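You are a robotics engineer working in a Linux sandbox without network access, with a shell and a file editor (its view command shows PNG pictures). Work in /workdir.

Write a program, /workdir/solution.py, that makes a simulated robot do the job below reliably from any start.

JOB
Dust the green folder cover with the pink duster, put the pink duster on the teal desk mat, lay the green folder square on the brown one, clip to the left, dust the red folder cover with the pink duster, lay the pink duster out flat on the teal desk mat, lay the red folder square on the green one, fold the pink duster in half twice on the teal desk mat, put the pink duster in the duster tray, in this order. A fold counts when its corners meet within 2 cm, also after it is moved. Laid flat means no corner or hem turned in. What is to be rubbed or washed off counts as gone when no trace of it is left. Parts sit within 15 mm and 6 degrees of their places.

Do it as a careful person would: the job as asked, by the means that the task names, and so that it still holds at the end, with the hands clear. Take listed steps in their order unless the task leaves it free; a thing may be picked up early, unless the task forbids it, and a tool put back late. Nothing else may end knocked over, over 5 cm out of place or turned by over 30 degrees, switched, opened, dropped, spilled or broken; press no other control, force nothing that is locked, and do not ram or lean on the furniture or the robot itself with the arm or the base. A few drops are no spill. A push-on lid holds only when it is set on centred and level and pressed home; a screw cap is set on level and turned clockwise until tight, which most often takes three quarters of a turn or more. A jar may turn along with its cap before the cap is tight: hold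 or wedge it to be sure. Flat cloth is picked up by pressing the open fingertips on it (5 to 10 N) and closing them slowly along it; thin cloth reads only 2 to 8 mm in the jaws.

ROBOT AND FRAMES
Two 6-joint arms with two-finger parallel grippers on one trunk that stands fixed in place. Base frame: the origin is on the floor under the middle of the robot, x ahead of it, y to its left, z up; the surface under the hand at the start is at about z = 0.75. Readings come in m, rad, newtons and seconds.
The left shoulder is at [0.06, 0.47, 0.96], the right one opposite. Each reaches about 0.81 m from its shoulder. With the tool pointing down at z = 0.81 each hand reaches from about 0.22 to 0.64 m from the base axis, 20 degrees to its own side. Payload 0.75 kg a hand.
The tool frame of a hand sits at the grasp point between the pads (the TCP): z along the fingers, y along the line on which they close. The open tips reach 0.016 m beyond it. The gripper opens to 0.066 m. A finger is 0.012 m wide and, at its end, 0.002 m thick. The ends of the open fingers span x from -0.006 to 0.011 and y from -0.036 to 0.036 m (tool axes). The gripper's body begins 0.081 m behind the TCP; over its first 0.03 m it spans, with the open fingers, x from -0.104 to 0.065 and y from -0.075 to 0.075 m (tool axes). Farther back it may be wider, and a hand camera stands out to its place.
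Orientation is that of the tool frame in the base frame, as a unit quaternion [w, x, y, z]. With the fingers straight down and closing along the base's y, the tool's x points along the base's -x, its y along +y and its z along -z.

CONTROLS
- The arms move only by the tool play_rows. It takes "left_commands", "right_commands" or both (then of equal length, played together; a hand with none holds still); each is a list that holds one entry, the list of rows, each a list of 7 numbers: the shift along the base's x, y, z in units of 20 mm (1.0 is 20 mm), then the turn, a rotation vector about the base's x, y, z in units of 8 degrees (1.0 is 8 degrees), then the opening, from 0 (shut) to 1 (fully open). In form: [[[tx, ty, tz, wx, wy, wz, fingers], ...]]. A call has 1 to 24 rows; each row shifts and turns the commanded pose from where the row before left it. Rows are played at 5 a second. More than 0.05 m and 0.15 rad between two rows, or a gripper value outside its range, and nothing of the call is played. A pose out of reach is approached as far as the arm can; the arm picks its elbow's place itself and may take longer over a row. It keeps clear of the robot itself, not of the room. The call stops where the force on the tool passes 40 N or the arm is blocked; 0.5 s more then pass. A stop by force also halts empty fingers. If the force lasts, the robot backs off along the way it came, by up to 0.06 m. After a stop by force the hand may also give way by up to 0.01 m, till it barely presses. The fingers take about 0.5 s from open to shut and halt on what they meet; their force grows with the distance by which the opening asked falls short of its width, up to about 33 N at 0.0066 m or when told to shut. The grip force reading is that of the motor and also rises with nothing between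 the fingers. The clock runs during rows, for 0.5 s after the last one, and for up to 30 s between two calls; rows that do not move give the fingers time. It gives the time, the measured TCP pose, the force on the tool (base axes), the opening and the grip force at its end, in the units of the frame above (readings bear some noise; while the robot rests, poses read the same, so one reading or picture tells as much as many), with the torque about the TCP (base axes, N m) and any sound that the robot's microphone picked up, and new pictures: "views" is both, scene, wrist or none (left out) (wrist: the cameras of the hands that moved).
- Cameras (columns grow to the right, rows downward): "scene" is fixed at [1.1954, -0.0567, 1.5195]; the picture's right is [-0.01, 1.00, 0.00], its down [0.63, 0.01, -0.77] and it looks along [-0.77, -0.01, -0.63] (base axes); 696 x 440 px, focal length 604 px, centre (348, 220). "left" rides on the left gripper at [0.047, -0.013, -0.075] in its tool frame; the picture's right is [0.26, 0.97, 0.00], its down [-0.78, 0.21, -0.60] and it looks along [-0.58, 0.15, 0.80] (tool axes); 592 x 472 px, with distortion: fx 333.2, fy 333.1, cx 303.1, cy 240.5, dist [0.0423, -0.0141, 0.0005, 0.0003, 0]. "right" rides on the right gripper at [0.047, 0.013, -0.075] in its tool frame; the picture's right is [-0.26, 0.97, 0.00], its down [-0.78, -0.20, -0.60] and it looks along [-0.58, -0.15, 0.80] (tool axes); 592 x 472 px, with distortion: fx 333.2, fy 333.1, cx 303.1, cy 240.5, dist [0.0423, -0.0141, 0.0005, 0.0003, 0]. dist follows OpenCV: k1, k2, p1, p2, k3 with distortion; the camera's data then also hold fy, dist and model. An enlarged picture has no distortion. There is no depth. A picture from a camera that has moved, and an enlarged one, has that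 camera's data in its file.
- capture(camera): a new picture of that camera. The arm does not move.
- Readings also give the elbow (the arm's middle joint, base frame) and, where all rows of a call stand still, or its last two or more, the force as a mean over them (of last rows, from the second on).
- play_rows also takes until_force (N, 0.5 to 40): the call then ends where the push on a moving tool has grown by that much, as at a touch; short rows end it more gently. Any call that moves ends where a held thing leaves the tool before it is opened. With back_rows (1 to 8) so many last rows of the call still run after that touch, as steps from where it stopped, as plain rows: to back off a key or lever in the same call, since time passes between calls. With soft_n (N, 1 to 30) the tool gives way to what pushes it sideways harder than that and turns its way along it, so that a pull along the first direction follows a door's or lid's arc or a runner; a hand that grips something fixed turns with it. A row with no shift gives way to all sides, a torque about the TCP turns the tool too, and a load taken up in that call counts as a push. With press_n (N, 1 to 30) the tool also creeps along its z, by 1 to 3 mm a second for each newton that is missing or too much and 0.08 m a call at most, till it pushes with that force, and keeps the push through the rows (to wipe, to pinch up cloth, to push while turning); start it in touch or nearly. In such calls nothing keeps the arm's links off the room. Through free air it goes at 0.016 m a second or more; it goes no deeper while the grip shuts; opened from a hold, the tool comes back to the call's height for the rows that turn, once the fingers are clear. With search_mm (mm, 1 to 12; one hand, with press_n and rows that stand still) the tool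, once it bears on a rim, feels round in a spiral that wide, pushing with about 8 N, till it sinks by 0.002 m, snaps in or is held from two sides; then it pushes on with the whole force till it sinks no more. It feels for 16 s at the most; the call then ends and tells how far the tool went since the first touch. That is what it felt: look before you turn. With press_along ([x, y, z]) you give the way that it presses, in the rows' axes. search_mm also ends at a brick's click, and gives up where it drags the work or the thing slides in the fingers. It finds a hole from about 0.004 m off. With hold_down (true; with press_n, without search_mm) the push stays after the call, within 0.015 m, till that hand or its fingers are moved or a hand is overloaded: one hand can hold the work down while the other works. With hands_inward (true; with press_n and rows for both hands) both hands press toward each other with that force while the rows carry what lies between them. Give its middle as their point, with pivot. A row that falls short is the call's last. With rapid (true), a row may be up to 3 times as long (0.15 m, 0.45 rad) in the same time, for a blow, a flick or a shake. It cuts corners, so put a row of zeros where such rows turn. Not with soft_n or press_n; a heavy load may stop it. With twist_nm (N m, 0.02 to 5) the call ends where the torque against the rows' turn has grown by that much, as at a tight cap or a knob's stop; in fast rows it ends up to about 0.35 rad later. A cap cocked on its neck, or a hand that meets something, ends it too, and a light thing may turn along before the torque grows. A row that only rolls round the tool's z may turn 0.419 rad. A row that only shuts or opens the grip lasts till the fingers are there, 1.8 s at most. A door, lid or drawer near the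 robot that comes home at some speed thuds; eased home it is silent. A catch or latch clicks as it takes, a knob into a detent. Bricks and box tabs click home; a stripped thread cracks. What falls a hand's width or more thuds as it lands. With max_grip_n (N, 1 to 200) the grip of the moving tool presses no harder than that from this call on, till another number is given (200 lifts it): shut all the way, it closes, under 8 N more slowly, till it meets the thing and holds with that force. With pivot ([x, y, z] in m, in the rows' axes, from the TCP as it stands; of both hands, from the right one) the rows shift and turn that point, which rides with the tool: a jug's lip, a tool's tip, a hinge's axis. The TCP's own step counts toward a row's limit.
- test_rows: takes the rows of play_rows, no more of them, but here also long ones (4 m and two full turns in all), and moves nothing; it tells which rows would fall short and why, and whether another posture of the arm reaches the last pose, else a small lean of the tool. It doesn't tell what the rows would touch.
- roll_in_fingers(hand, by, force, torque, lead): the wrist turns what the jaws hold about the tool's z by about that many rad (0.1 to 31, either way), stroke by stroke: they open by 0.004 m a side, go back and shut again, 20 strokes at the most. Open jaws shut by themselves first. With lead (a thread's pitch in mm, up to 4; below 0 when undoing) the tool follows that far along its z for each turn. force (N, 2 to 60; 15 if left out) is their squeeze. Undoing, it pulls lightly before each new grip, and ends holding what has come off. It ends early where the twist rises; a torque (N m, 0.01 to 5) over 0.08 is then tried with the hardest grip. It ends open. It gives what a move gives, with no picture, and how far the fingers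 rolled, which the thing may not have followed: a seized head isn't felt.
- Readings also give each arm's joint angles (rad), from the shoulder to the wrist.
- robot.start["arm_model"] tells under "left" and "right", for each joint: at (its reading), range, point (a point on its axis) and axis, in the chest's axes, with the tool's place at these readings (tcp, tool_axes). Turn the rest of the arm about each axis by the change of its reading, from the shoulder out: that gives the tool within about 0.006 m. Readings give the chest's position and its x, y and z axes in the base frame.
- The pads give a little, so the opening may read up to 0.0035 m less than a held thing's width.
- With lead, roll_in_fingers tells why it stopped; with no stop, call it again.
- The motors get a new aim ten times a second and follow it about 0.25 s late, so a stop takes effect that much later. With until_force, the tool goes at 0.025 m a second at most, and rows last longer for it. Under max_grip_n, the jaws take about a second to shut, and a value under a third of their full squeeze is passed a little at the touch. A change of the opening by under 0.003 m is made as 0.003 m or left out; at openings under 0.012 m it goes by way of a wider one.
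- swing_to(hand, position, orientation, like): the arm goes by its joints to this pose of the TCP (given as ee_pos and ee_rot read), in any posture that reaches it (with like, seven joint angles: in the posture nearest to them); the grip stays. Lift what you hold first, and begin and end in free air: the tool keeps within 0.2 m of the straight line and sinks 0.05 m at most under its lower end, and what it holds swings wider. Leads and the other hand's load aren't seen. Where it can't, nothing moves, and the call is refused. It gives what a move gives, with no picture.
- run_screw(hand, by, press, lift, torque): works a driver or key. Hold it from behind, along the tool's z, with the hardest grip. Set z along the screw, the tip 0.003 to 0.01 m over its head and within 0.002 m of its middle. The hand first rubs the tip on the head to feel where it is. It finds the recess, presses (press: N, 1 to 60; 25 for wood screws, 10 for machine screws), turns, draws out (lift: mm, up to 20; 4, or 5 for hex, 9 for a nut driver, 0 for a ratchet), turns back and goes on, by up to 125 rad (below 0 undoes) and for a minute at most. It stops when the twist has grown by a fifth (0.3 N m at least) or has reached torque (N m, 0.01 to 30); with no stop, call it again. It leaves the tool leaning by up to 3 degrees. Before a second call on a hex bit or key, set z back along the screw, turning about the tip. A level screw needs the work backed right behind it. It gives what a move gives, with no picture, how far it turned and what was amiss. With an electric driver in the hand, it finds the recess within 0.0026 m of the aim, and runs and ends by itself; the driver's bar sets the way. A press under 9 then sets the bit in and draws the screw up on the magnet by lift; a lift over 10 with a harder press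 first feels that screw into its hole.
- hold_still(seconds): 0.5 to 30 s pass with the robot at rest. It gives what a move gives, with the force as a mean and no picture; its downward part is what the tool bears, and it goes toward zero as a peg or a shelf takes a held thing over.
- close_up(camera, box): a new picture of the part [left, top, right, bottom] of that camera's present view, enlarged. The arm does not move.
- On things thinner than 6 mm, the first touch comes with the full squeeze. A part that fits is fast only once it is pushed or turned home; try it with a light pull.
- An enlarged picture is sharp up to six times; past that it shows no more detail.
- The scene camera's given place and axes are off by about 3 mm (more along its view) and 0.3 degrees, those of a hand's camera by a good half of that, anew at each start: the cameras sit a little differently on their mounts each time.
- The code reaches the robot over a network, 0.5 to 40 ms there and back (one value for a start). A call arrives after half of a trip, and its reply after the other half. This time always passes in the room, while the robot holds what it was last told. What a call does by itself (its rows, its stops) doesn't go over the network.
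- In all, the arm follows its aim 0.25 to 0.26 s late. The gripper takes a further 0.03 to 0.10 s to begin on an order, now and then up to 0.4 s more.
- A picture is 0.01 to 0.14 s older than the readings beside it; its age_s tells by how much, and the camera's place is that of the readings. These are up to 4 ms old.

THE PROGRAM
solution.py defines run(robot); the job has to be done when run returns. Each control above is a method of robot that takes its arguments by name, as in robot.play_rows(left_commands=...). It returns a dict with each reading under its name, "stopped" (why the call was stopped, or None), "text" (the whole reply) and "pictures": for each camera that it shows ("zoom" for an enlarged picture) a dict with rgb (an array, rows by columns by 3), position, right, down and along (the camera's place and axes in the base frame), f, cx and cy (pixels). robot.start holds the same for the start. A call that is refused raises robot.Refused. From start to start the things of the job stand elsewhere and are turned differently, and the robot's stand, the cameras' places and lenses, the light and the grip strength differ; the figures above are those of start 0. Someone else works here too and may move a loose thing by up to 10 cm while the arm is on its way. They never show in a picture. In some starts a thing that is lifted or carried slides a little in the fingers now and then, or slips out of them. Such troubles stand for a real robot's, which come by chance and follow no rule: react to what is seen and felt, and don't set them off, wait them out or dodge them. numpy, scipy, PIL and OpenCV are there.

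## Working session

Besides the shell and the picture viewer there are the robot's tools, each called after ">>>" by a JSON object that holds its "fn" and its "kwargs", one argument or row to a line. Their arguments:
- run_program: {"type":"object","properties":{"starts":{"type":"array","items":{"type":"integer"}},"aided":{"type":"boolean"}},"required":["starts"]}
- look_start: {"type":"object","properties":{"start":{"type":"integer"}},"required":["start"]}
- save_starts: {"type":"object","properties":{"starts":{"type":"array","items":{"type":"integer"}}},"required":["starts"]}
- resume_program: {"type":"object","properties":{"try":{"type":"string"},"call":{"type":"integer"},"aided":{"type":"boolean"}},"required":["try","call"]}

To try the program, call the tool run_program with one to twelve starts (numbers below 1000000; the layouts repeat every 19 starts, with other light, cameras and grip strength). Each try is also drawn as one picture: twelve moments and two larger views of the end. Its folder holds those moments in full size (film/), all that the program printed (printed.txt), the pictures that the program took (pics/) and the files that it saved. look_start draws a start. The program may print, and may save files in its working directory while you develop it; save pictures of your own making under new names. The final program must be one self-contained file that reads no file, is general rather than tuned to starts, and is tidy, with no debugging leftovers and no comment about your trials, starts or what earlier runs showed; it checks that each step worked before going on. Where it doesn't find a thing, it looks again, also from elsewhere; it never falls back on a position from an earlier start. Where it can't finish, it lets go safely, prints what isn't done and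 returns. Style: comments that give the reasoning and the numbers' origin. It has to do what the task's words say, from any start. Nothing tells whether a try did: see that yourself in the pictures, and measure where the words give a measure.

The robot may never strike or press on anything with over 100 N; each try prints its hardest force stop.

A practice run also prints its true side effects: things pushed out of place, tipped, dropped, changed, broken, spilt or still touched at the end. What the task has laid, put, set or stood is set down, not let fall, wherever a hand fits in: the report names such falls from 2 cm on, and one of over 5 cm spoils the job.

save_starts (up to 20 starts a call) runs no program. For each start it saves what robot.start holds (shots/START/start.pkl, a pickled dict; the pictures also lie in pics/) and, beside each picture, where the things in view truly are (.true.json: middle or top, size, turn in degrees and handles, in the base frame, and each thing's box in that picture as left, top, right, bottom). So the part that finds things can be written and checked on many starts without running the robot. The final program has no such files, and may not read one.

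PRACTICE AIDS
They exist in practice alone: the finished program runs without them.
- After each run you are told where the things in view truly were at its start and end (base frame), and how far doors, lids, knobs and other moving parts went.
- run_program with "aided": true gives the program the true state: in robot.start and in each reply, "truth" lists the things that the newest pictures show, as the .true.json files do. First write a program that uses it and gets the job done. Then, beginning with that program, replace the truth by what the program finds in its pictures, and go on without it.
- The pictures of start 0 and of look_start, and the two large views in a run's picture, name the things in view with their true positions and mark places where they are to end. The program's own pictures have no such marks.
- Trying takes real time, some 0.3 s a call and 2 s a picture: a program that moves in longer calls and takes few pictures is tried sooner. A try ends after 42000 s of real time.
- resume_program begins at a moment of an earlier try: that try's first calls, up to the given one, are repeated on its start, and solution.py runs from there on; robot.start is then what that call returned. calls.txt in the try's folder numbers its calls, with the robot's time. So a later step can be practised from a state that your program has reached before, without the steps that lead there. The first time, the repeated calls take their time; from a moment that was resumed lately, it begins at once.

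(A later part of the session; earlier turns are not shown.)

View /workdir/runs/025_start7031/film.png

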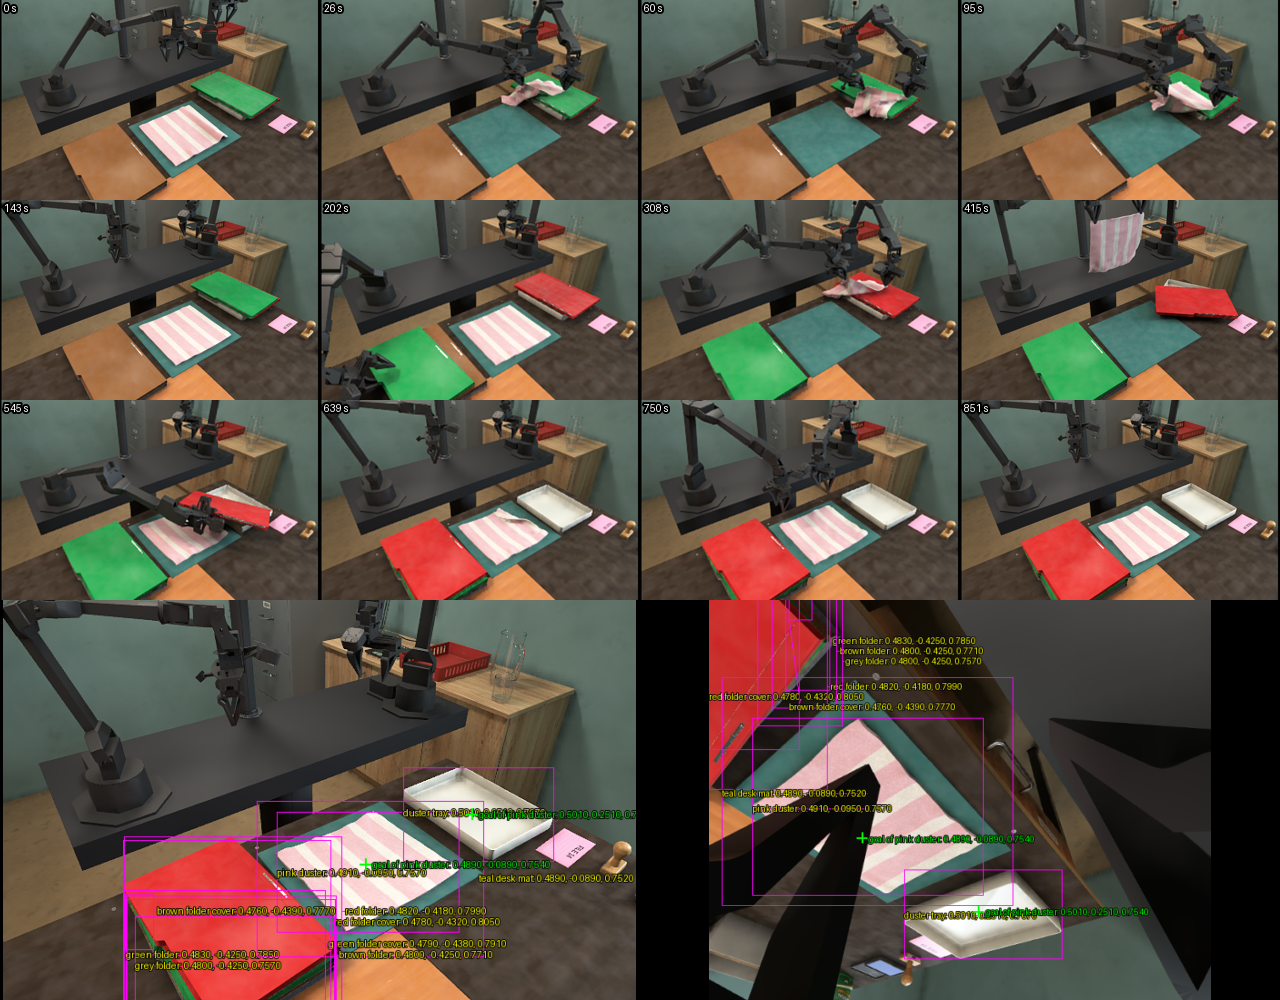

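```bash
cd /workdir; wc -l dev/m_*.py; cat dev/build2.sh; cat dev/m_kin.py dev/m_move.py
```

```text
   65 dev/m_dbg.py
 1079 dev/m_job.py
   80 dev/m_kin.py
  212 dev/m_move.py
  317 dev/m_see.py
 1753 total
#!/bin/sh
cd /workdir; cat dev/m_kin.py dev/m_move.py dev/m_see.py dev/m_dbg.py dev/m_job.py dev/$1.py > solution.py; python -m py_compile solution.py
import copy
import re

import numpy as np
import cv2
from scipy import ndimage, optimize
from scipy.spatial.transform import Rotation

LEFT, RIGHT = "left", "right"
X, Y, Z = np.eye(3)
TIP = 0.016             # the fingertips lie this far beyond the TCP
JAW = 0.066             # full opening

# Link lengths and joint ranges as given in robot.start["arm_model"].
SHOULDER = {LEFT: np.array([0.06, 0.47, 0.96]), RIGHT: np.array([0.06, -0.47, 0.96])}
UPPER_ARM, FOREARM, HAND = 0.3059, 0.3000, 0.1997
UPPER_ARM_AT_ZERO = 1.3747          # elevation of the upper arm when its joint reads zero
JOINT_LOW = np.array([-3.05, -1.81, 0.035, -3.05, -1.83, -3.05])
JOINT_HIGH = np.array([3.05, 1.22, 3.10, 3.05, 2.19, 3.05])
LINK_TO_TOOL = np.array([[0.0, 0, 1], [0, 1, 0], [-1, 0, 0]])
WRIST_REACH = 0.590                 # short of the stretched arm (0.606), where it cannot be steered
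DOWN = np.diag([-1.0, 1.0, -1.0])   # fingers down, closing along y


def vec(*values):
    return np.array(values, float)


def unit(v):
    return np.asarray(v, float) / np.linalg.norm(v)


def at_height(point, z):
    return vec(point[0], point[1], z)


def turn(axis, angle):
    return Rotation.from_rotvec(np.asarray(axis, float) * angle).as_matrix()


def turn_between(a, b):
    """Rotation vector, in base axes, that takes orientation a to b."""
    return Rotation.from_matrix(b @ a.T).as_rotvec()


def spare_reach(to_wrist):
    """How much farther from the shoulder the wrist could go before the arm is stretched or the
    upper arm comes down to its stop; near there it sinks by 1 rad for each 0.14 m."""
    distance = np.linalg.norm(to_wrist, axis=-1)
    elevation = np.arcsin(to_wrist[..., 2] / distance) + np.arccos(np.minimum(distance / (UPPER_ARM + FOREARM), 1))
    return np.minimum(WRIST_REACH - distance, 0.14 * (elevation - 0.17))


def forward(side, q):
    """TCP, tool axes and Jacobian for joint angles in the right arm's sense."""
    yaw = turn(Z, q[0])
    upper = yaw @ turn(Y, q[1] - UPPER_ARM_AT_ZERO)
    fore = yaw @ turn(Y, q[1] + q[2] - np.pi / 2)
    link = fore @ turn(X, q[3]) @ turn(Y, q[4])
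    shoulder = SHOULDER[side]
    elbow = shoulder + UPPER_ARM * upper[:, 0]
    wrist = elbow + FOREARM * fore[:, 0]
    tcp = wrist + HAND * link[:, 0]
    axes = [Z, yaw[:, 1], yaw[:, 1], fore[:, 0], link[:, 1], link[:, 0]]
    points = [shoulder, shoulder, elbow, wrist, wrist, wrist]
    jacobian = np.array([np.r_[np.cross(a, tcp - p), a] for a, p in zip(axes, points)]).T
    return tcp, link @ turn(X, q[5]) @ LINK_TO_TOOL, jacobian


def inverse(side, tcp, rot):
    """Joint angles with the elbow up and the wrist bent downward."""
    to_wrist = tcp - HAND * rot[:, 2] - SHOULDER[side]
    length = min(np.linalg.norm(to_wrist), UPPER_ARM + FOREARM - 1e-6)
    slope = np.arctan2(to_wrist[2], np.hypot(*to_wrist[:2]))
    upper = slope + np.arccos((UPPER_ARM**2 + length**2 - FOREARM**2) / (2 * UPPER_ARM * length))
    fore = slope - np.arccos((FOREARM**2 + length**2 - UPPER_ARM**2) / (2 * FOREARM * length))
    yaw = np.arctan2(to_wrist[1], to_wrist[0])
    wrist = (turn(Z, yaw) @ turn(Y, -fore)).T @ rot @ LINK_TO_TOOL.T
    pitch = UPPER_ARM_AT_ZERO - upper
    return np.r_[yaw, pitch, np.pi / 2 - pitch - fore, Rotation.from_matrix(wrist).as_euler("XYX")]


# ----------------------------------------------------------------------------- moving

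ROW_SHIFT, ROW_TURN = 0.020, np.radians(8)      # units of a row
MAX_SHIFT, MAX_TURN = 0.045, 0.14               # per row, just under the robot's limits
ROWS_PER_CALL = 24
EMPTY = 0.0007                                  # shut jaws read up to 0.3 mm when empty, 1.2 mm or more on cloth


class Failed(Exception):
    """A step did not come out as it should."""


class Slipped(Failed):
    pass


class Blocked(Failed):
    pass


def pointing(yaw=0.0, lean=0.0, toward=0.0):
    """Fingers down, closing along y turned by yaw, the tips leaning toward an azimuth (degrees)."""
    azimuth = np.radians(toward)
    axis = vec(np.sin(azimuth), -np.cos(azimuth), 0)
    return turn(axis, np.radians(lean)) @ turn(Z, np.radians(yaw)) @ DOWN


class Path:
    """Poses of the point between the fingertips, one for each row."""

    def __init__(self, hand):
        self.hand, self.side = hand, hand.side
        self.tip, self.rot, self.grip = hand.aim, hand.aim_rot, hand.grip
        self.poses = []

    def to(self, tip=None, rot=None, grip=None, step=MAX_SHIFT, rows=1):
        tip = self.tip if tip is None else np.array(tip, float)
        rot = self.hand.within_reach(tip, self.rot if rot is None else rot)
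        grip = self.grip if grip is None else grip
        shift, rotation = tip - self.tip, turn_between(self.rot, rot)
        rows = int(np.ceil(max(rows, np.linalg.norm(shift) / step, np.linalg.norm(rotation) / 0.11) - 1e-6))
        for share in np.arange(1, rows + 1) / rows:
            place = self.tip + share * shift
            self.poses.append((place, self.hand.within_reach(place, turn(rotation, share) @ self.rot),
                               self.grip + share * (grip - self.grip)))
        self.tip, self.rot, self.grip = tip, rot, grip
        return self

    def by(self, shift, **how):
        return self.to(self.tip + shift, **how)


class Hand:
    """One arm: where it is, and its aim, which the soft joints follow only roughly.
    Both are true poses, that is the readings corrected by the hand's tilt and shift."""

    def __init__(self, robot, side):
        self.robot, self.side = robot, side
        self.tilt, self.shift, self.gain = np.eye(3), np.zeros(3), 1.0
        self.upright = self.bearings        # as last found with the fingers down
        self.calibrated = self.holding = False
        # The hand waits where it hides nothing from the scene camera: in front of the trunk,
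        # or out to its side if that camera looks over the robot's shoulder.
        from_behind = robot.start["pictures"]["scene"]["position"][0] < 0.15
        x, y, z, yaw = (0.26, 0.62, 1.05, 30) if from_behind else (0.16, 0.22, 1.02, -70)
        outward = 1 if side == LEFT else -1
        self.park, self.park_rot, self.park_joints = vec(x, y * outward, z), pointing(yaw * outward), None
        self.read(robot.start)
        self.aim, self.aim_rot, self.grip = self.tip, self.rot, min(self.width, JAW)

    def read(self, reply):
        w, x, y, z = reply[self.side + "_ee_rot"]
        self.rot = self.tilt @ Rotation.from_quat([x, y, z, w]).as_matrix()
        self.tip = reply[self.side + "_ee_pos"] + self.shift + TIP * self.rot[:, 2]
        self.picture = reply.get("pictures", {}).get(self.side)
        self.force = np.array(reply.get(self.side + "_mean force") or reply[self.side + "_force"])
        self.width, self.joints = reply[self.side + "_gripper_width"], np.array(reply[self.side + "_joint angles"])

    @property
    def tcp(self):
        return self.tip - TIP * self.rot[:, 2]

    @property
    def bearings(self):
        return self.tilt, self.shift

    def view(self):
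        """What the hand's camera sees now."""
        if self.picture is None:
            self.picture = self.robot.capture(camera=self.side)["pictures"][self.side]
        return View(self.picture, self.gain, self.side).corrected(self.tilt, self.tcp - self.shift, self.shift)

    def correct(self, rotation, shift):
        """Take note that the hand truly stands turned about its TCP and shifted by this much more."""
        self.tip = self.tip + shift + TIP * (rotation @ self.rot - self.rot)[:, 2]
        self.aim = self.aim + shift + TIP * (rotation @ self.aim_rot - self.aim_rot)[:, 2]
        self.rot, self.aim_rot = rotation @ self.rot, rotation @ self.aim_rot
        self.tilt, self.shift = rotation @ self.tilt, self.shift + shift

    def go_by(self, bearings):
        """Take up corrections that were found earlier."""
        tilt, shift = bearings
        self.correct(turn(turn_between(self.tilt, tilt), 1), shift - self.shift)

    def reaches(self, tip, rot):
        """Whether the pose is within reach, with enough to spare for aiming beyond it."""
        return spare_reach(tip - (TIP + HAND) * rot[:, 2] - SHOULDER[self.side]) > 0.013

    def within_reach(self, tip, rot, axis=None, margin=0.0):
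        """The orientation, leant outward (about axis, if given) no more than reaching the tip needs."""
        to_tip = tip - self.shift - SHOULDER[self.side]
        best = np.cross(rot[:, 2], to_tip)
        axis = unit(best) if axis is None else unit(axis) * np.sign(axis @ best)
        leant = Rotation.from_rotvec(np.outer(np.radians(np.arange(0, 75, 0.5)), axis)).as_matrix() @ rot
        spare = spare_reach(to_tip - TIP * leant[:, :, 2] - HAND * leant[:, :, 2] @ self.tilt)
        good = np.flatnonzero(spare >= margin)
        return leant[good[0] if len(good) else spare.argmax()]

    def path(self):
        return Path(self)

    def rows(self, poses):
        rows, tcp, rot = [], self.aim - TIP * self.aim_rot[:, 2], self.aim_rot
        for tip, next_rot, grip in poses:
            shift, rotation = tip - TIP * next_rot[:, 2] - tcp, turn_between(rot, next_rot)
            shift *= min(1, 0.0499 / max(np.linalg.norm(shift), 1e-9))
            rotation *= min(1, 0.149 / max(np.linalg.norm(rotation), 1e-9))
            rows.append([*(shift / ROW_SHIFT).tolist(), *(rotation @ self.tilt / ROW_TURN).tolist(), float(np.clip(grip / JAW, 0, 1))])
            tcp, rot = tcp + shift, turn(rotation, 1) @ rot
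        return rows, tcp + TIP * rot[:, 2], rot

    def settle(self):
        """At the parking place: after a stop the aim is only roughly known, and the wrist may have
        flipped over. A swing by the joints to the same pose puts both right."""
        if self.park_joints is None:
            self.park_joints = self.joints
        if np.linalg.norm(self.tip - self.park) > 0.011 or np.abs(self.joints - self.park_joints).max() > 0.4:
            x, y, z, w = Rotation.from_matrix(self.tilt.T @ self.park_rot).as_quat().tolist()
            position = self.park - TIP * self.park_rot[:, 2] - self.shift
            reply = self.robot.swing_to(hand=self.side, position=position.tolist(), orientation=[w, x, y, z], like=self.park_joints.tolist())
            self.read(reply)
            self.aim, self.aim_rot = self.park, self.park_rot
            trace(self, reply, {}) #D


def play(*paths, **options):
    """Follow the paths of one or both hands together. Goes on past a row that falls short of reach and
    past a shift of the load in the jaws; raises Slipped at a lost load and Blocked at any other stop."""
    length = max(len(path.poses) for path in paths)
    for path in paths:
        path.poses += [(path.tip, path.rot, path.grip)] * (length - len(path.poses))
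    done = 0
    while done < length:
        count = min(ROWS_PER_CALL, length - done)
        commands = {path.side + "_commands": [path.hand.rows(path.poses[done:done + count])[0]] for path in paths}
        # Pictures are wanted only at the end.
        wanted = {name: value for name, value in options.items() if name != "views" or done + count == length}
        reply = paths[0].hand.robot.play_rows(**commands, **wanted)
        stop = reply["stopped"] or ""
        short = dict(re.findall(r"(left|right) hand out of reach.*?row (\d+)", reply["text"]))
        count = min(count, max(map(int, [*short.values(), *re.findall(r"row (\d+)", stop)[:1]]), default=count)) or 1
        for path in paths:
            hand = path.hand
            hand.read(reply)
            aim = hand.rows(path.poses[done:done + count])[1:]
            hand.aim, hand.aim_rot = (hand.tip, hand.rot) if stop or hand.side in short else aim
            hand.grip = path.poses[done + count - 1][2]
            if stop and "press_n" in options:
                # The press has found its own height; going back to the planned one would add to it.
                path.poses = [(at_height(tip, hand.tip[2]), rot, grip) for tip, rot, grip in path.poses]
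            trace(hand, reply, options) #D
        done += count
        if any(path.hand.holding and path.hand.width < EMPTY for path in paths):
            raise Slipped("what was held slipped out of the fingers")
        if stop and "left the tool" not in stop:
            raise Blocked(stop)


def in_step(*moves, step=MAX_SHIFT, rows=1):
    """Extend several paths, each given as (path, tip, rot), so that they arrive together."""
    for path, tip, rot in moves:
        rot = path.hand.within_reach(tip, path.rot if rot is None else rot)
        rows = max(rows, np.linalg.norm(tip - path.tip) / step, np.linalg.norm(turn_between(path.rot, rot)) / 0.11)
    for path, tip, rot in moves:
        path.to(tip, rot, rows=rows)


def steer(*goals, step=0.012, **options):
    """Move hands to goals, each (hand, tip, rot), aiming beyond them by as much as they now lag."""
    moves = [(hand.path(), tip + np.clip(hand.aim - hand.tip, -0.025, 0.025), hand.aim_rot @ hand.rot.T @ rot)
             for hand, tip, rot in goals]
    in_step(*moves, step=step)
    play(*[path for path, _, _ in moves], **options)


def feel_down(hand, step, steps, force):
    """Go down step by step until the hand bears that force. The arm gives from 0.2 to 1 mm for each newton,
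    and going down, the joints' friction reads as up to 5 N."""
    for _ in range(steps):
        if hand.force[2] > force:
            break
        play(hand.path().by(-step * Z))


def travel(ends, offsets, step=0.025, **options):
    """Move hands together along the same offsets from their ends, each (hand, tip, rot)."""
    paths = [hand.path() for hand, _, _ in ends]
    for offset in offsets:
        in_step(*[(path, tip + offset, rot) for path, (_, tip, rot) in zip(paths, ends)], step=step)
    play(*paths, **options)
```

```bash
cd /workdir; cat dev/m_see.py dev/m_dbg.py
```

```text
# ----------------------------------------------------------------------------- seeing

# Sizes (length along x, width along y) and heights of the things of the job, in m.
TABLE_TOP, MAT_TOP, CLOTH_TOP = 0.750, 0.754, 0.759
MAT_SIZE, FOLDER_SIZE, TRAY_SIZE = (0.33, 0.37), (0.365, 0.233), (0.29, 0.225)
FOLDER_THICKNESS, TAB, TRAY_TOP = 0.014, 0.011, 0.785
MAT_COLOUR = vec(69, 117, 111)          # in neutral light
DESK = (0.12, 0.90, -0.90, 0.55)        # the part of the desk that is searched: x and y ranges


class Pose:
    """Where a flat thing lies: its middle, at the height of its top, and its turn about z."""

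    def __init__(self, x, y, z, yaw):
        self.middle, self.yaw = vec(x, y, z), yaw
        self.axes = turn(Z, yaw)
        self.ahead, self.left = self.axes[:, 0], self.axes[:, 1]

    def at(self, ahead, left, up=0.0):
        return self.middle + self.axes @ vec(ahead, left, up)

    def local(self, point):
        return (point - self.middle) @ self.axes

    def moved(self, x, y, yaw=0.0, z=0.0):
        return Pose(*(self.middle + vec(x, y, z)), self.yaw + yaw)


class View:
    """A picture with its camera; tells where points of the base frame lie in it."""

    def __init__(self, picture, gain=1.0, hand=None):
        self.hand = hand
        self.rgb = np.float32(picture["rgb"] * np.asarray(gain))
        self.position = np.array(picture["position"], float)
        self.axes = np.array([picture["right"], picture["down"], picture["along"]], float)
        self.focal = vec(picture["f"], picture.get("fy", picture["f"]))
        self.centre = vec(picture["cx"], picture["cy"])
        self.dist = np.array(picture.get("dist", np.zeros(5)), float)

    def corrected(self, rotation=np.eye(3), about=np.zeros(3), shift=np.zeros(3)):
        """The same picture from a camera turned about a point and shifted."""
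        view = copy.copy(self)
        view.position = about + rotation @ (self.position - about) + shift
        view.axes = self.axes @ rotation.T
        return view

    def pixels(self, points):
        local = (np.asarray(points) - self.position) @ self.axes.T
        flat = local[..., :2] / np.maximum(local[..., 2:], 1e-3)
        square = np.minimum((flat**2).sum(-1, keepdims=True), 2.5)
        # The tangential terms shift a point by under half a pixel and are left out.
        return flat * (1 + self.dist[0] * square + self.dist[1] * square**2) * self.focal + self.centre - 0.5

    def sample(self, image, points):
        """Values of a picture-sized array at the points; NaN outside the picture."""
        uv = self.pixels(points)
        return ndimage.map_coordinates(image, [uv[..., 1], uv[..., 0]], order=1, cval=np.nan, output=np.float32)

    def box(self, points, margin=6):
        uv = self.pixels(points)
        size = self.rgb.shape[1::-1]
        low = np.clip(uv.min(0) - margin, 0, np.subtract(size, 40))
        high = np.clip(uv.max(0) + margin, low + 40, size)
        return [int(v) for v in (*low, *high)]


def ramp(value, low, high):
    return np.clip((value - low) / (high - low), 0, 1)


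def likeness(view, colour):
    """How much each pixel has the colour, 0 to 1. Ratios of channels stand up to exposure and shade;
    the limits lie midway between the ratios of the things that have to be told apart."""
    r, g, b = np.moveaxis(cv2.GaussianBlur(view.rgb, (0, 0), 0.8) + 8, -1, 0)
    green_red, green_blue = np.log(g / r), np.log(g / b)
    if colour == "teal":
        return ramp(green_red, 0.13, 0.36) * ramp(green_blue, 0.42, 0.28)
    if colour == "green":
        return ramp(green_red, 0.20, 0.45) * ramp(green_blue, 0.22, 0.34)
    if colour == "red":
        return ramp(-green_red, 0.55, 0.75) * ramp(green_blue, 0.45, 0.30) * ramp(r, 45, 70)
    if colour == "brown":
        return ramp(-green_red, 0.14, 0.24) * ramp(-green_red, 0.75, 0.60) * ramp(green_blue, 0.22, 0.34) * ramp(r, 70, 95)
    pale = ramp(np.minimum(r, b), 72, 108) * ramp(green_red, 0.30, 0.15) * ramp(green_blue, 0.34, 0.22)
    return pale * ramp(-green_red, 0.05, 0.11) * ramp(green_blue, 0.10, 0.04) if colour == "pink" else pale


def colour_gain(view, mat):
    """Factors for red, green and blue that take out a camera's cast, from the rim of the mat."""
    rim = mat.middle + (MAT_OUTLINE[0] - 0.008 * MAT_OUTLINE[1]) @ mat.axes.T
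    rim = rim[view.sample(likeness(view, "teal"), rim) > 0.8]
    if len(rim) < 10:
        return 1.0
    return MAT_COLOUR / [np.median(view.sample(view.rgb[..., channel], rim)) for channel in range(3)]


class Plan:
    """A level grid in the base frame, to look at a picture from above."""

    def __init__(self, pose, x0, x1, y0, y1, cell):
        self.cell = cell
        ahead, left = np.meshgrid(np.arange(x0, x1, cell), np.arange(y0, y1, cell), indexing="ij")
        self.local = np.stack([ahead, left, np.zeros_like(left)], -1)
        self.points = pose.middle + self.local @ pose.axes.T

    @classmethod
    def of_desk(cls, height, cell=0.004):
        return cls(Pose(0, 0, height, 0), *DESK, cell)


def largest_patch(mask):
    labels, count = ndimage.label(mask)
    return labels == 1 + np.bincount(labels.ravel())[1:].argmax() if count else mask


def outline(corners, spacing=0.008):
    """Points along a counter-clockwise polygon, with their outward normals."""
    corners = np.array([(*corner, 0.0) for corner in corners])
    points, normals = [], []
    for a, b in zip(corners, np.roll(corners, -1, 0)):
        count = max(1, int(np.linalg.norm(b - a) / spacing))
        points += [a + (b - a) * (i + 0.5) / count for i in range(count)]
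        normals += [np.cross(unit(b - a), Z)] * count
    return np.array(points), np.array(normals)


def rectangle(length, width):
    return [(length / 2, -width / 2), (length / 2, width / 2), (-length / 2, width / 2), (-length / 2, -width / 2)]


MAT_OUTLINE = outline(rectangle(*MAT_SIZE))
TRAY_OUTLINE = outline(rectangle(*TRAY_SIZE))
FOLDER_CORNERS = rectangle(*FOLDER_SIZE)[:3] + [
    (-FOLDER_SIZE[0] / 2, -FOLDER_SIZE[1] / 2 - TAB), (-0.008, -FOLDER_SIZE[1] / 2 - TAB), (0.002, -FOLDER_SIZE[1] / 2)]
FOLDER_OUTLINE = outline(FOLDER_CORNERS)


def silhouette(view, pose, shape, thickness, stretch=(0, 0)):
    """A thing's outline in the base frame; on sides that face the camera it runs along the thing's foot."""
    points, normals = pose.middle + shape[0] * (1 + vec(*stretch, 0)) @ pose.axes.T, shape[1] @ pose.axes.T
    return points - thickness * Z * (((view.position - points) * normals).sum(1, keepdims=True) > 0), normals


def edge_contrast(view, image, pose, shape, gap, thickness):
    """Mean of inside less outside along a thing's silhouette; it peaks at the thing's true pose."""
    points, normals = silhouette(view, pose, shape, thickness)
    offsets = gap * vec(0.2, 0.6, 1.0)[:, None, None] * normals
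    values = view.sample(image, np.array([points - offsets, points + offsets]))
    return np.nan_to_num(values[0] - values[1]).mean()


def climb(score, start, steps, gaps):
    """Maximise score(parameters, gap) by pattern search; the steps shrink with the gap."""
    best = np.array(start, float)
    for gap in gaps:
        value = score(best, gap)
        for scale in (0.6, 0.3, 0.12):
            for _ in range(25):
                moves = np.diag(steps) * gap * scale
                trials = np.r_[best + moves, best - moves]
                values = np.array([score(trial, gap) for trial in trials])
                # Moving along all rising axes at once gets along ridges that no single axis follows.
                slope = values[:len(best)] - values[len(best):]
                joint = best + slope / (np.abs(slope).max() + 1e-12) @ moves
                trials, values = np.r_[trials, [joint]], np.r_[values, score(joint, gap)]
                if values.max() <= value + 1e-6:
                    break
                best, value = trials[values.argmax()], values.max()
    return best, value


def fit_pose(view, image, guess, shape, thickness, gaps=(0.016, 0.008, 0.004)):
    def score(change, gap):
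        return edge_contrast(view, image, guess.moved(*change), shape, gap, thickness)

    change, value = climb(score, np.zeros(3), (1, 1, 6), gaps)
    return guess.moved(*change), value


def search_pose(view, image, height, size, shape, thickness, turns=range(-45, 46, 3)):
    """Try the thing's outline all over the desk, then refine the best places."""
    plan = Plan.of_desk(height - thickness / 2)
    seen = view.sample(image, plan.points)
    known, seen = np.isfinite(seen).astype(np.float32), np.nan_to_num(seen)
    found = []
    for yaw in np.radians(turns):
        window = Plan(Pose(0, 0, 0, -yaw), -0.24, 0.2401, -0.24, 0.2401, plan.cell).points
        outside = np.maximum(np.abs(window[..., 0]) - size[0] / 2, np.abs(window[..., 1]) - size[1] / 2)
        kernel = np.where(np.abs(outside) < 0.018, -np.sign(outside), 0).astype(np.float32)
        match = cv2.filter2D(seen - 0.5 * known, -1, kernel, borderType=cv2.BORDER_CONSTANT)
        found.append((match.max(), Pose(*plan.points.reshape(-1, 3)[match.argmax(), :2], height, yaw)))
    found.sort(key=lambda entry: -entry[0])
    return max((fit_pose(view, image, pose, shape, thickness) for _, pose in found[:3]), key=lambda entry: entry[1])


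# The open fingers as the right hand's camera sees them (pixels); the left hand's are their mirror image.
FINGERS = ([(0, 285), (190, 192), (205, 225), (155, 472), (0, 472)], [(405, 128), (606, 135), (606, 472), (580, 472), (405, 170)])


def without_fingers(image, side):
    if side is None:
        return image
    mask = np.zeros(image.shape, np.uint8)
    for finger in map(np.array, FINGERS):
        cv2.fillPoly(mask, [(finger if side == RIGHT else (606, 0) + finger * (-1, 1)).astype(np.int32)], 1)
    return np.where(cv2.dilate(mask, np.ones((25, 25), np.uint8)), np.nan, image)


def find_edges(image, view, points, normals, reach):
    """For each outline point, the pixel along its normal where the image falls off most steeply."""
    uv = view.pixels(points)
    along = view.pixels(points + 0.001 * np.cross(Z, normals)) - uv
    across = along[:, ::-1] * (1, -1) / (np.linalg.norm(along, axis=1, keepdims=True) + 1e-12)
    across *= np.sign((across * (view.pixels(points + 0.001 * normals) - uv)).sum(1, keepdims=True))
    steps = np.arange(-reach - 3, reach + 4.0)
    line = uv[:, None] + steps[None, :, None] * across[:, None]
    profile = ndimage.map_coordinates(image, [line[..., 1], line[..., 0]], order=1, cval=np.nan)
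    fall = np.nan_to_num(sum(profile[:, i:i - 6] - profile[:, 6 - i:len(steps) - i] for i in range(3))) / 3
    steps = steps[3:-3]
    best = (fall - 0.002 * np.abs(steps)).argmax(1)
    found = (fall[np.arange(len(best)), best] > 0.45) & ((points - view.position) @ view.axes[2] > 0.03)
    weight = np.where(np.abs(steps - steps[best][:, None]) <= 2, np.maximum(fall - 0.3, 0), 0)
    offset = (weight * steps).sum(1) / (weight.sum(1) + 1e-9)
    return found, (uv + offset[:, None] * across)[found], across[found]


def fit_edges(model, image, doubt, reaches):
    """Parameters that bring an outline onto the edges in a picture, and which of its points then lie on one.
    model(parameters) gives the view, the points and their normals; doubt is how far each parameter may be
    from zero, and settles what the edges leave open. The edges are sought within ever fewer pixels."""
    change = np.zeros(len(doubt))
    for reach in reaches:
        found, edges, across = find_edges(image, *model(change), reach)

        def misfit(change):
            view, points, _ = model(change)
            return np.r_[((view.pixels(points[found]) - edges) * across).sum(1) / 2, change / doubt]

        fit = optimize.least_squares(misfit, change, loss="soft_l1" if reach > 6 else "cauchy", x_scale=doubt)
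        change = fit.x
    found[found] = np.abs(fit.fun[:-len(doubt)]) < 0.75
    return change, found


def fit_camera(view, image, pose, shape, thickness, about, doubt, reach=45):
    """Turn about a point and shift of a camera that make it see a thing where that is,
    and the number of outline points that agree."""
    def model(change):
        return view.corrected(turn(change[3:], 1), about, change[:3]), *silhouette(view, pose, shape, thickness)

    change, found = fit_edges(model, image, np.repeat(doubt, 3), [r for r in (70, 45, 30, 16, 8, 5, 4) if r <= reach])
    return turn(change[3:], 1), change[:3], found.sum()


def fit_camera_to_mat(view, mat, about, doubt):
    return fit_camera(view, without_fingers(likeness(view, "teal"), view.hand), mat, MAT_OUTLINE, MAT_TOP - TABLE_TOP, about, doubt)


def fit_camera_to_folder(view, colour, folder, about, doubt, reach):
    """From close by and from the side, the lower cover shows beside the top one, but in its shade."""
    image = without_fingers(likeness(view, colour), view.hand)
    brightness = cv2.GaussianBlur(view.rgb, (0, 0), 0.8).max(-1)
    on_cover = brightness[np.nan_to_num(image) > 0.9]
    image = image * ramp(brightness / (np.percentile(on_cover, 70) if len(on_cover) else 128), 0.42, 0.66)
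    return fit_camera(view, image, folder, outline(FOLDER_CORNERS, 0.003), 0.0, about, doubt, reach)


def refine_pose(view, image, pose, shape, thickness, tilt_doubt):
    """The pose from the edges alone, and the share of the outline that is seen. The size may be off by
    the percent that the camera's place makes of it, and the camera may be tilted by about tilt_doubt."""
    def model(change):
        tilted = view.corrected(turn(vec(*change[5:], 0), 1), view.position)
        return tilted, *silhouette(view, pose.moved(*change[:3]), shape, thickness, change[3:5])

    change, found = fit_edges(model, image, vec(0.03, 0.03, 0.1, 0.006, 0.006, tilt_doubt, tilt_doubt), (20, 12, 7, 4))
    return pose.moved(*change[:3]), found.mean()


def lit_face(view, image, pose, size):
    """The likeness of a thing without its shaded sides, which have two thirds of its top's brightness."""
    brightness = cv2.GaussianBlur(view.rgb, (0, 0), 0.8).max(-1)
    inside = Plan(pose, -0.4 * size[0], 0.4 * size[0], -0.4 * size[1], 0.4 * size[1], 0.01).points
    seen = view.sample(brightness, inside)[view.sample(image, inside) > 0.5]
    share = brightness / (np.median(seen) if len(seen) else 128)
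    return image * ramp(share, 0.66, 0.86) * ramp(share, 1.45, 1.25)


def spine_zone(view, pose):
    """The pixels around a folder's spine."""
    corners = [pose.at(u * FOLDER_SIZE[0] / 2, FOLDER_SIZE[1] / 2 + v, -w) for u in (-1, 1) for v in (-0.012, 0.03) for w in (0, FOLDER_THICKNESS)]
    hull = cv2.convexHull(np.clip(view.pixels(corners), -1e4, 1e4).astype(np.int32))
    return cv2.fillConvexPoly(np.zeros(view.rgb.shape[:2], np.uint8), hull, 1) > 0


def find_hem(view, image, point, outward, reach, thickness):
    """How far outward of the point the cloth ends, along 16 mm of its edge, and how clearly (0 to 1).
    The point is at the height of the cloth's top; an edge that faces the camera shows its foot."""
    point = point - thickness * Z * ((view.position - point) @ outward > 0)
    steps = np.arange(-reach - 0.004, reach + 0.004, 0.0005)
    grid = point + steps[:, None, None] * outward + np.linspace(-0.008, 0.008, 9)[:, None] * np.cross(Z, outward)
    fall = np.nan_to_num(np.correlate(view.sample(image, grid).mean(1), np.repeat([1, -1], 8) / 8))
    best = fall.argmax()
    return steps[best + 8] - 0.00025, fall[best]


def find_corner(view, image, guess, first, second, thickness=0.006, reach=0.03):
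    """The corner of the cloth whose edges face those two ways, or None if it is not near the guess."""
    corner, clarity = guess, []
    for outward, other, inset, within in ((first, second, reach + 0.005, reach), (second, first, 0.014, reach),
                                          (first, second, 0.014, 0.010), (second, first, 0.012, 0.006)):
        offset, fall = find_hem(view, image, corner - inset * other, outward, within, thickness)
        corner = corner + offset * outward
        clarity.append(fall)
    return corner if min(clarity[2:]) > 0.35 else None


import time, pickle, sys, traceback
from collections import namedtuple
Goal=namedtuple('Goal','hand tip')
np.set_printoptions(precision=4,suppress=True,linewidth=200)
LOG=[]; G={}
def note(*a):
    with open('trace.txt','a') as f: print(*[str(x).replace(', ',' ') for x in a],file=f)
def mm(v): return np.round(np.asarray(v)*1000).astype(int).tolist()
def aided(): return 'truth' in G['job'].desk.robot.start
def trace(h,l,options):
    s=h.side
    f=sys._getframe(2)
    while f.f_code.co_name in('to','by','play','steer','travel','go','rub_along'): f=f.f_back
    extra=(l['stopped'] or '')[:90]+' '.join(x.replace('approached as far as the arm can','')[:140] for x in l['text'].split('\n') if 'reach' in x or 'sound' in x or 'heard' in x)
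    q=l[s+'_joint angles']
    note(f"{sys._getframe(1).f_code.co_name=='settle' and 'SWING ' or ''}{f.f_code.co_name[:10]}:{f.f_lineno} t={l['time_s']:.1f} {s[0]} {mm(h.tip)} e={mm(h.tip-h.aim)} ln={np.degrees(np.arccos(np.clip(-h.rot[2,2],-1,1))):.0f} F={np.round(h.force).astype(int).tolist()} w={h.width*1000:.1f} g={l[s+'_grasp_force']:.0f} {'q4=%.1f'%q[4] if abs(q[4])>1.7 else ''} {extra}")
def keep(tag,view,things):
    """saves a view with the truth, for offline tests"""
    n=G['n']=G.get('n',0)+1; v=copy.copy(view); name=f'v{n:03d}_{tag.split()[0]}_{view.hand or "scene"}'
    cv2.imwrite(name+'.png',np.clip(view.rgb[...,::-1],0,255).astype('u1')); v.rgb=None
    pickle.dump(dict(view=v.__dict__,truth=things,mat=G['job'].desk.mat and G['job'].desk.mat.__dict__,hands={h.side:(h.tip,h.rot,h.width) for h in G['job'].hands}),open(name+'.pkl','wb'))
def truth_now(tag,at=None,half=.22):
    j=G['job']; at=at or j.desk.mat; save=tag.split()[0] in('laid','carried','lowered','strip','dragged','fold2','wall','end','slid','raised','square','tab')
    if not(aided() or save): return {}
    r=j.desk.robot.close_up(camera='scene',box=j.desk.whole.box([at.at(u,v,w) for u in(-half,half) for v in(-half,half) for w in(0,.06)]))
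    G['things']=T={t['name']:t for t in r.get('truth',[]) if 'centre' in t}
    if save: keep(tag,View(r['pictures']['zoom'],j.desk.gain),T)
    if 'own_corners' in T.get('pink duster',{}): G['o']=np.array(T['pink duster']['own_corners'])
    if 'teal desk mat' in T and j.desk.mat is not None and at is j.desk.mat and 'bias' not in G: G['bias']=(j.desk.mat.middle-T['teal desk mat']['centre'])*[1,1,0]; note('# bias',mm(G['bias']))
    return T
def show_cloth(tag,T):
    if 'own_corners' in T.get('pink duster',{}):
        o=G['o']; t=T['pink duster']; g=max(np.linalg.norm((a-b)[:2]) for a in o for b in o)
        note('##',tag,mm(o),t['lies_open'],t['top_z'],f'gap={g*1000:.0f}' if g<.1 else '')
def log(tag,bites=(),at=None,wrist=False,cloth=False):
    j=G['job']
    for b in bites: note('# off',tag,b.hand.side,mm(b.hand.tip-b.tip),'w',round(b.hand.width*1000,1))
    if tag in('down','low','lifted','shut') and len(bites)>1: return
    T=truth_now(tag,at)
    for h in ([b.hand for b in bites] or [h for h in j.hands if h.holding] if wrist is True else wrist or []): keep(tag,h.view(),T)
    if at is None or cloth: show_cloth(tag,T)
    if at is not None and T:
        note('##',tag,*[f"{n[:5] if 'folder' in n else 'tray'}{mm(t['centre'])}{t['yaw']+90:.0f}/{t['tilt']}" for n,t in T.items() if 'yaw' in t and (n.endswith('folder') or 'duster tray' in n) and np.linalg.norm(np.array(t['centre'])[:2]-at.middle[:2])<.15])
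def note_corners(tag,corners,which,fresh=True):
    if fresh:
        T=truth_now(tag); show_cloth(tag.split()[0],T)
        if tag in('wrist','bottom'):
            for h in G['job'].hands: keep(tag,h.view(),T)
    if 'o' in G: note('# err',tag,*[None if c is None else mm((c-G['o'][k]-G.get('bias',0))[:2]) for c,k in zip(corners,which)])
    else: note('# at',tag,*[None if c is None else mm(c[:2]) for c in corners])
def note_find(desk,how,colour,pose,share):
    note('## find',how,colour,mm(pose.middle),round(np.degrees(pose.yaw),1),round(share,2))
def inspect(j,hand,corner,across,seen):
    T=truth_now('inspect',Pose(*corner,0)); show_cloth('inspect',T); ahead=np.cross(across,Z); T['packet']=corner,across
    keep('inspectA',hand.view(),T); note('# seen',None if seen is None else mm([(seen-corner)@ahead,(seen-corner)@across]),'across',across[:2].round(3),'corner',mm(corner[:2]-G.get('bias',np.zeros(3))[:2]))
def note_dust(dusty,before,after):
    note('# dust total med',round(np.nanmedian(dusty-after),3),'hidden',np.isnan(dusty-after).sum(),'low',[(i//6,i%6,int((dusty-after)[i]*1000)) for i in np.flatnonzero(dusty-after<.05).tolist()][:14],
         'changed',[(i//6,i%6,int((before-after)[i]*1000)) for i in np.flatnonzero(before-after>.012).tolist()][:14])
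def choose(steps,duster,folders): return steps
KEYS={(444,249):0,(444,271):1,(463,272):2,(436,216):3,(386,151):4,(399,188):5,(411,171):6,(458,252):7,(439,227):8,(451,164):9,(385,102):10,(504,257):11,(481,257):12,(499,256):13,(402,167):14,(439,226):15,(424,273):16,(491,262):17,(459,271):18}
def layout(robot):
    g=[t for t in robot.start['truth'] if t['name']=='green folder' and 'centre' in t][0]['centre']
    return min(KEYS.items(),key=lambda e:np.hypot(e[0][0]-g[0]*1000,e[0][1]-g[1]*1000))[1]
```

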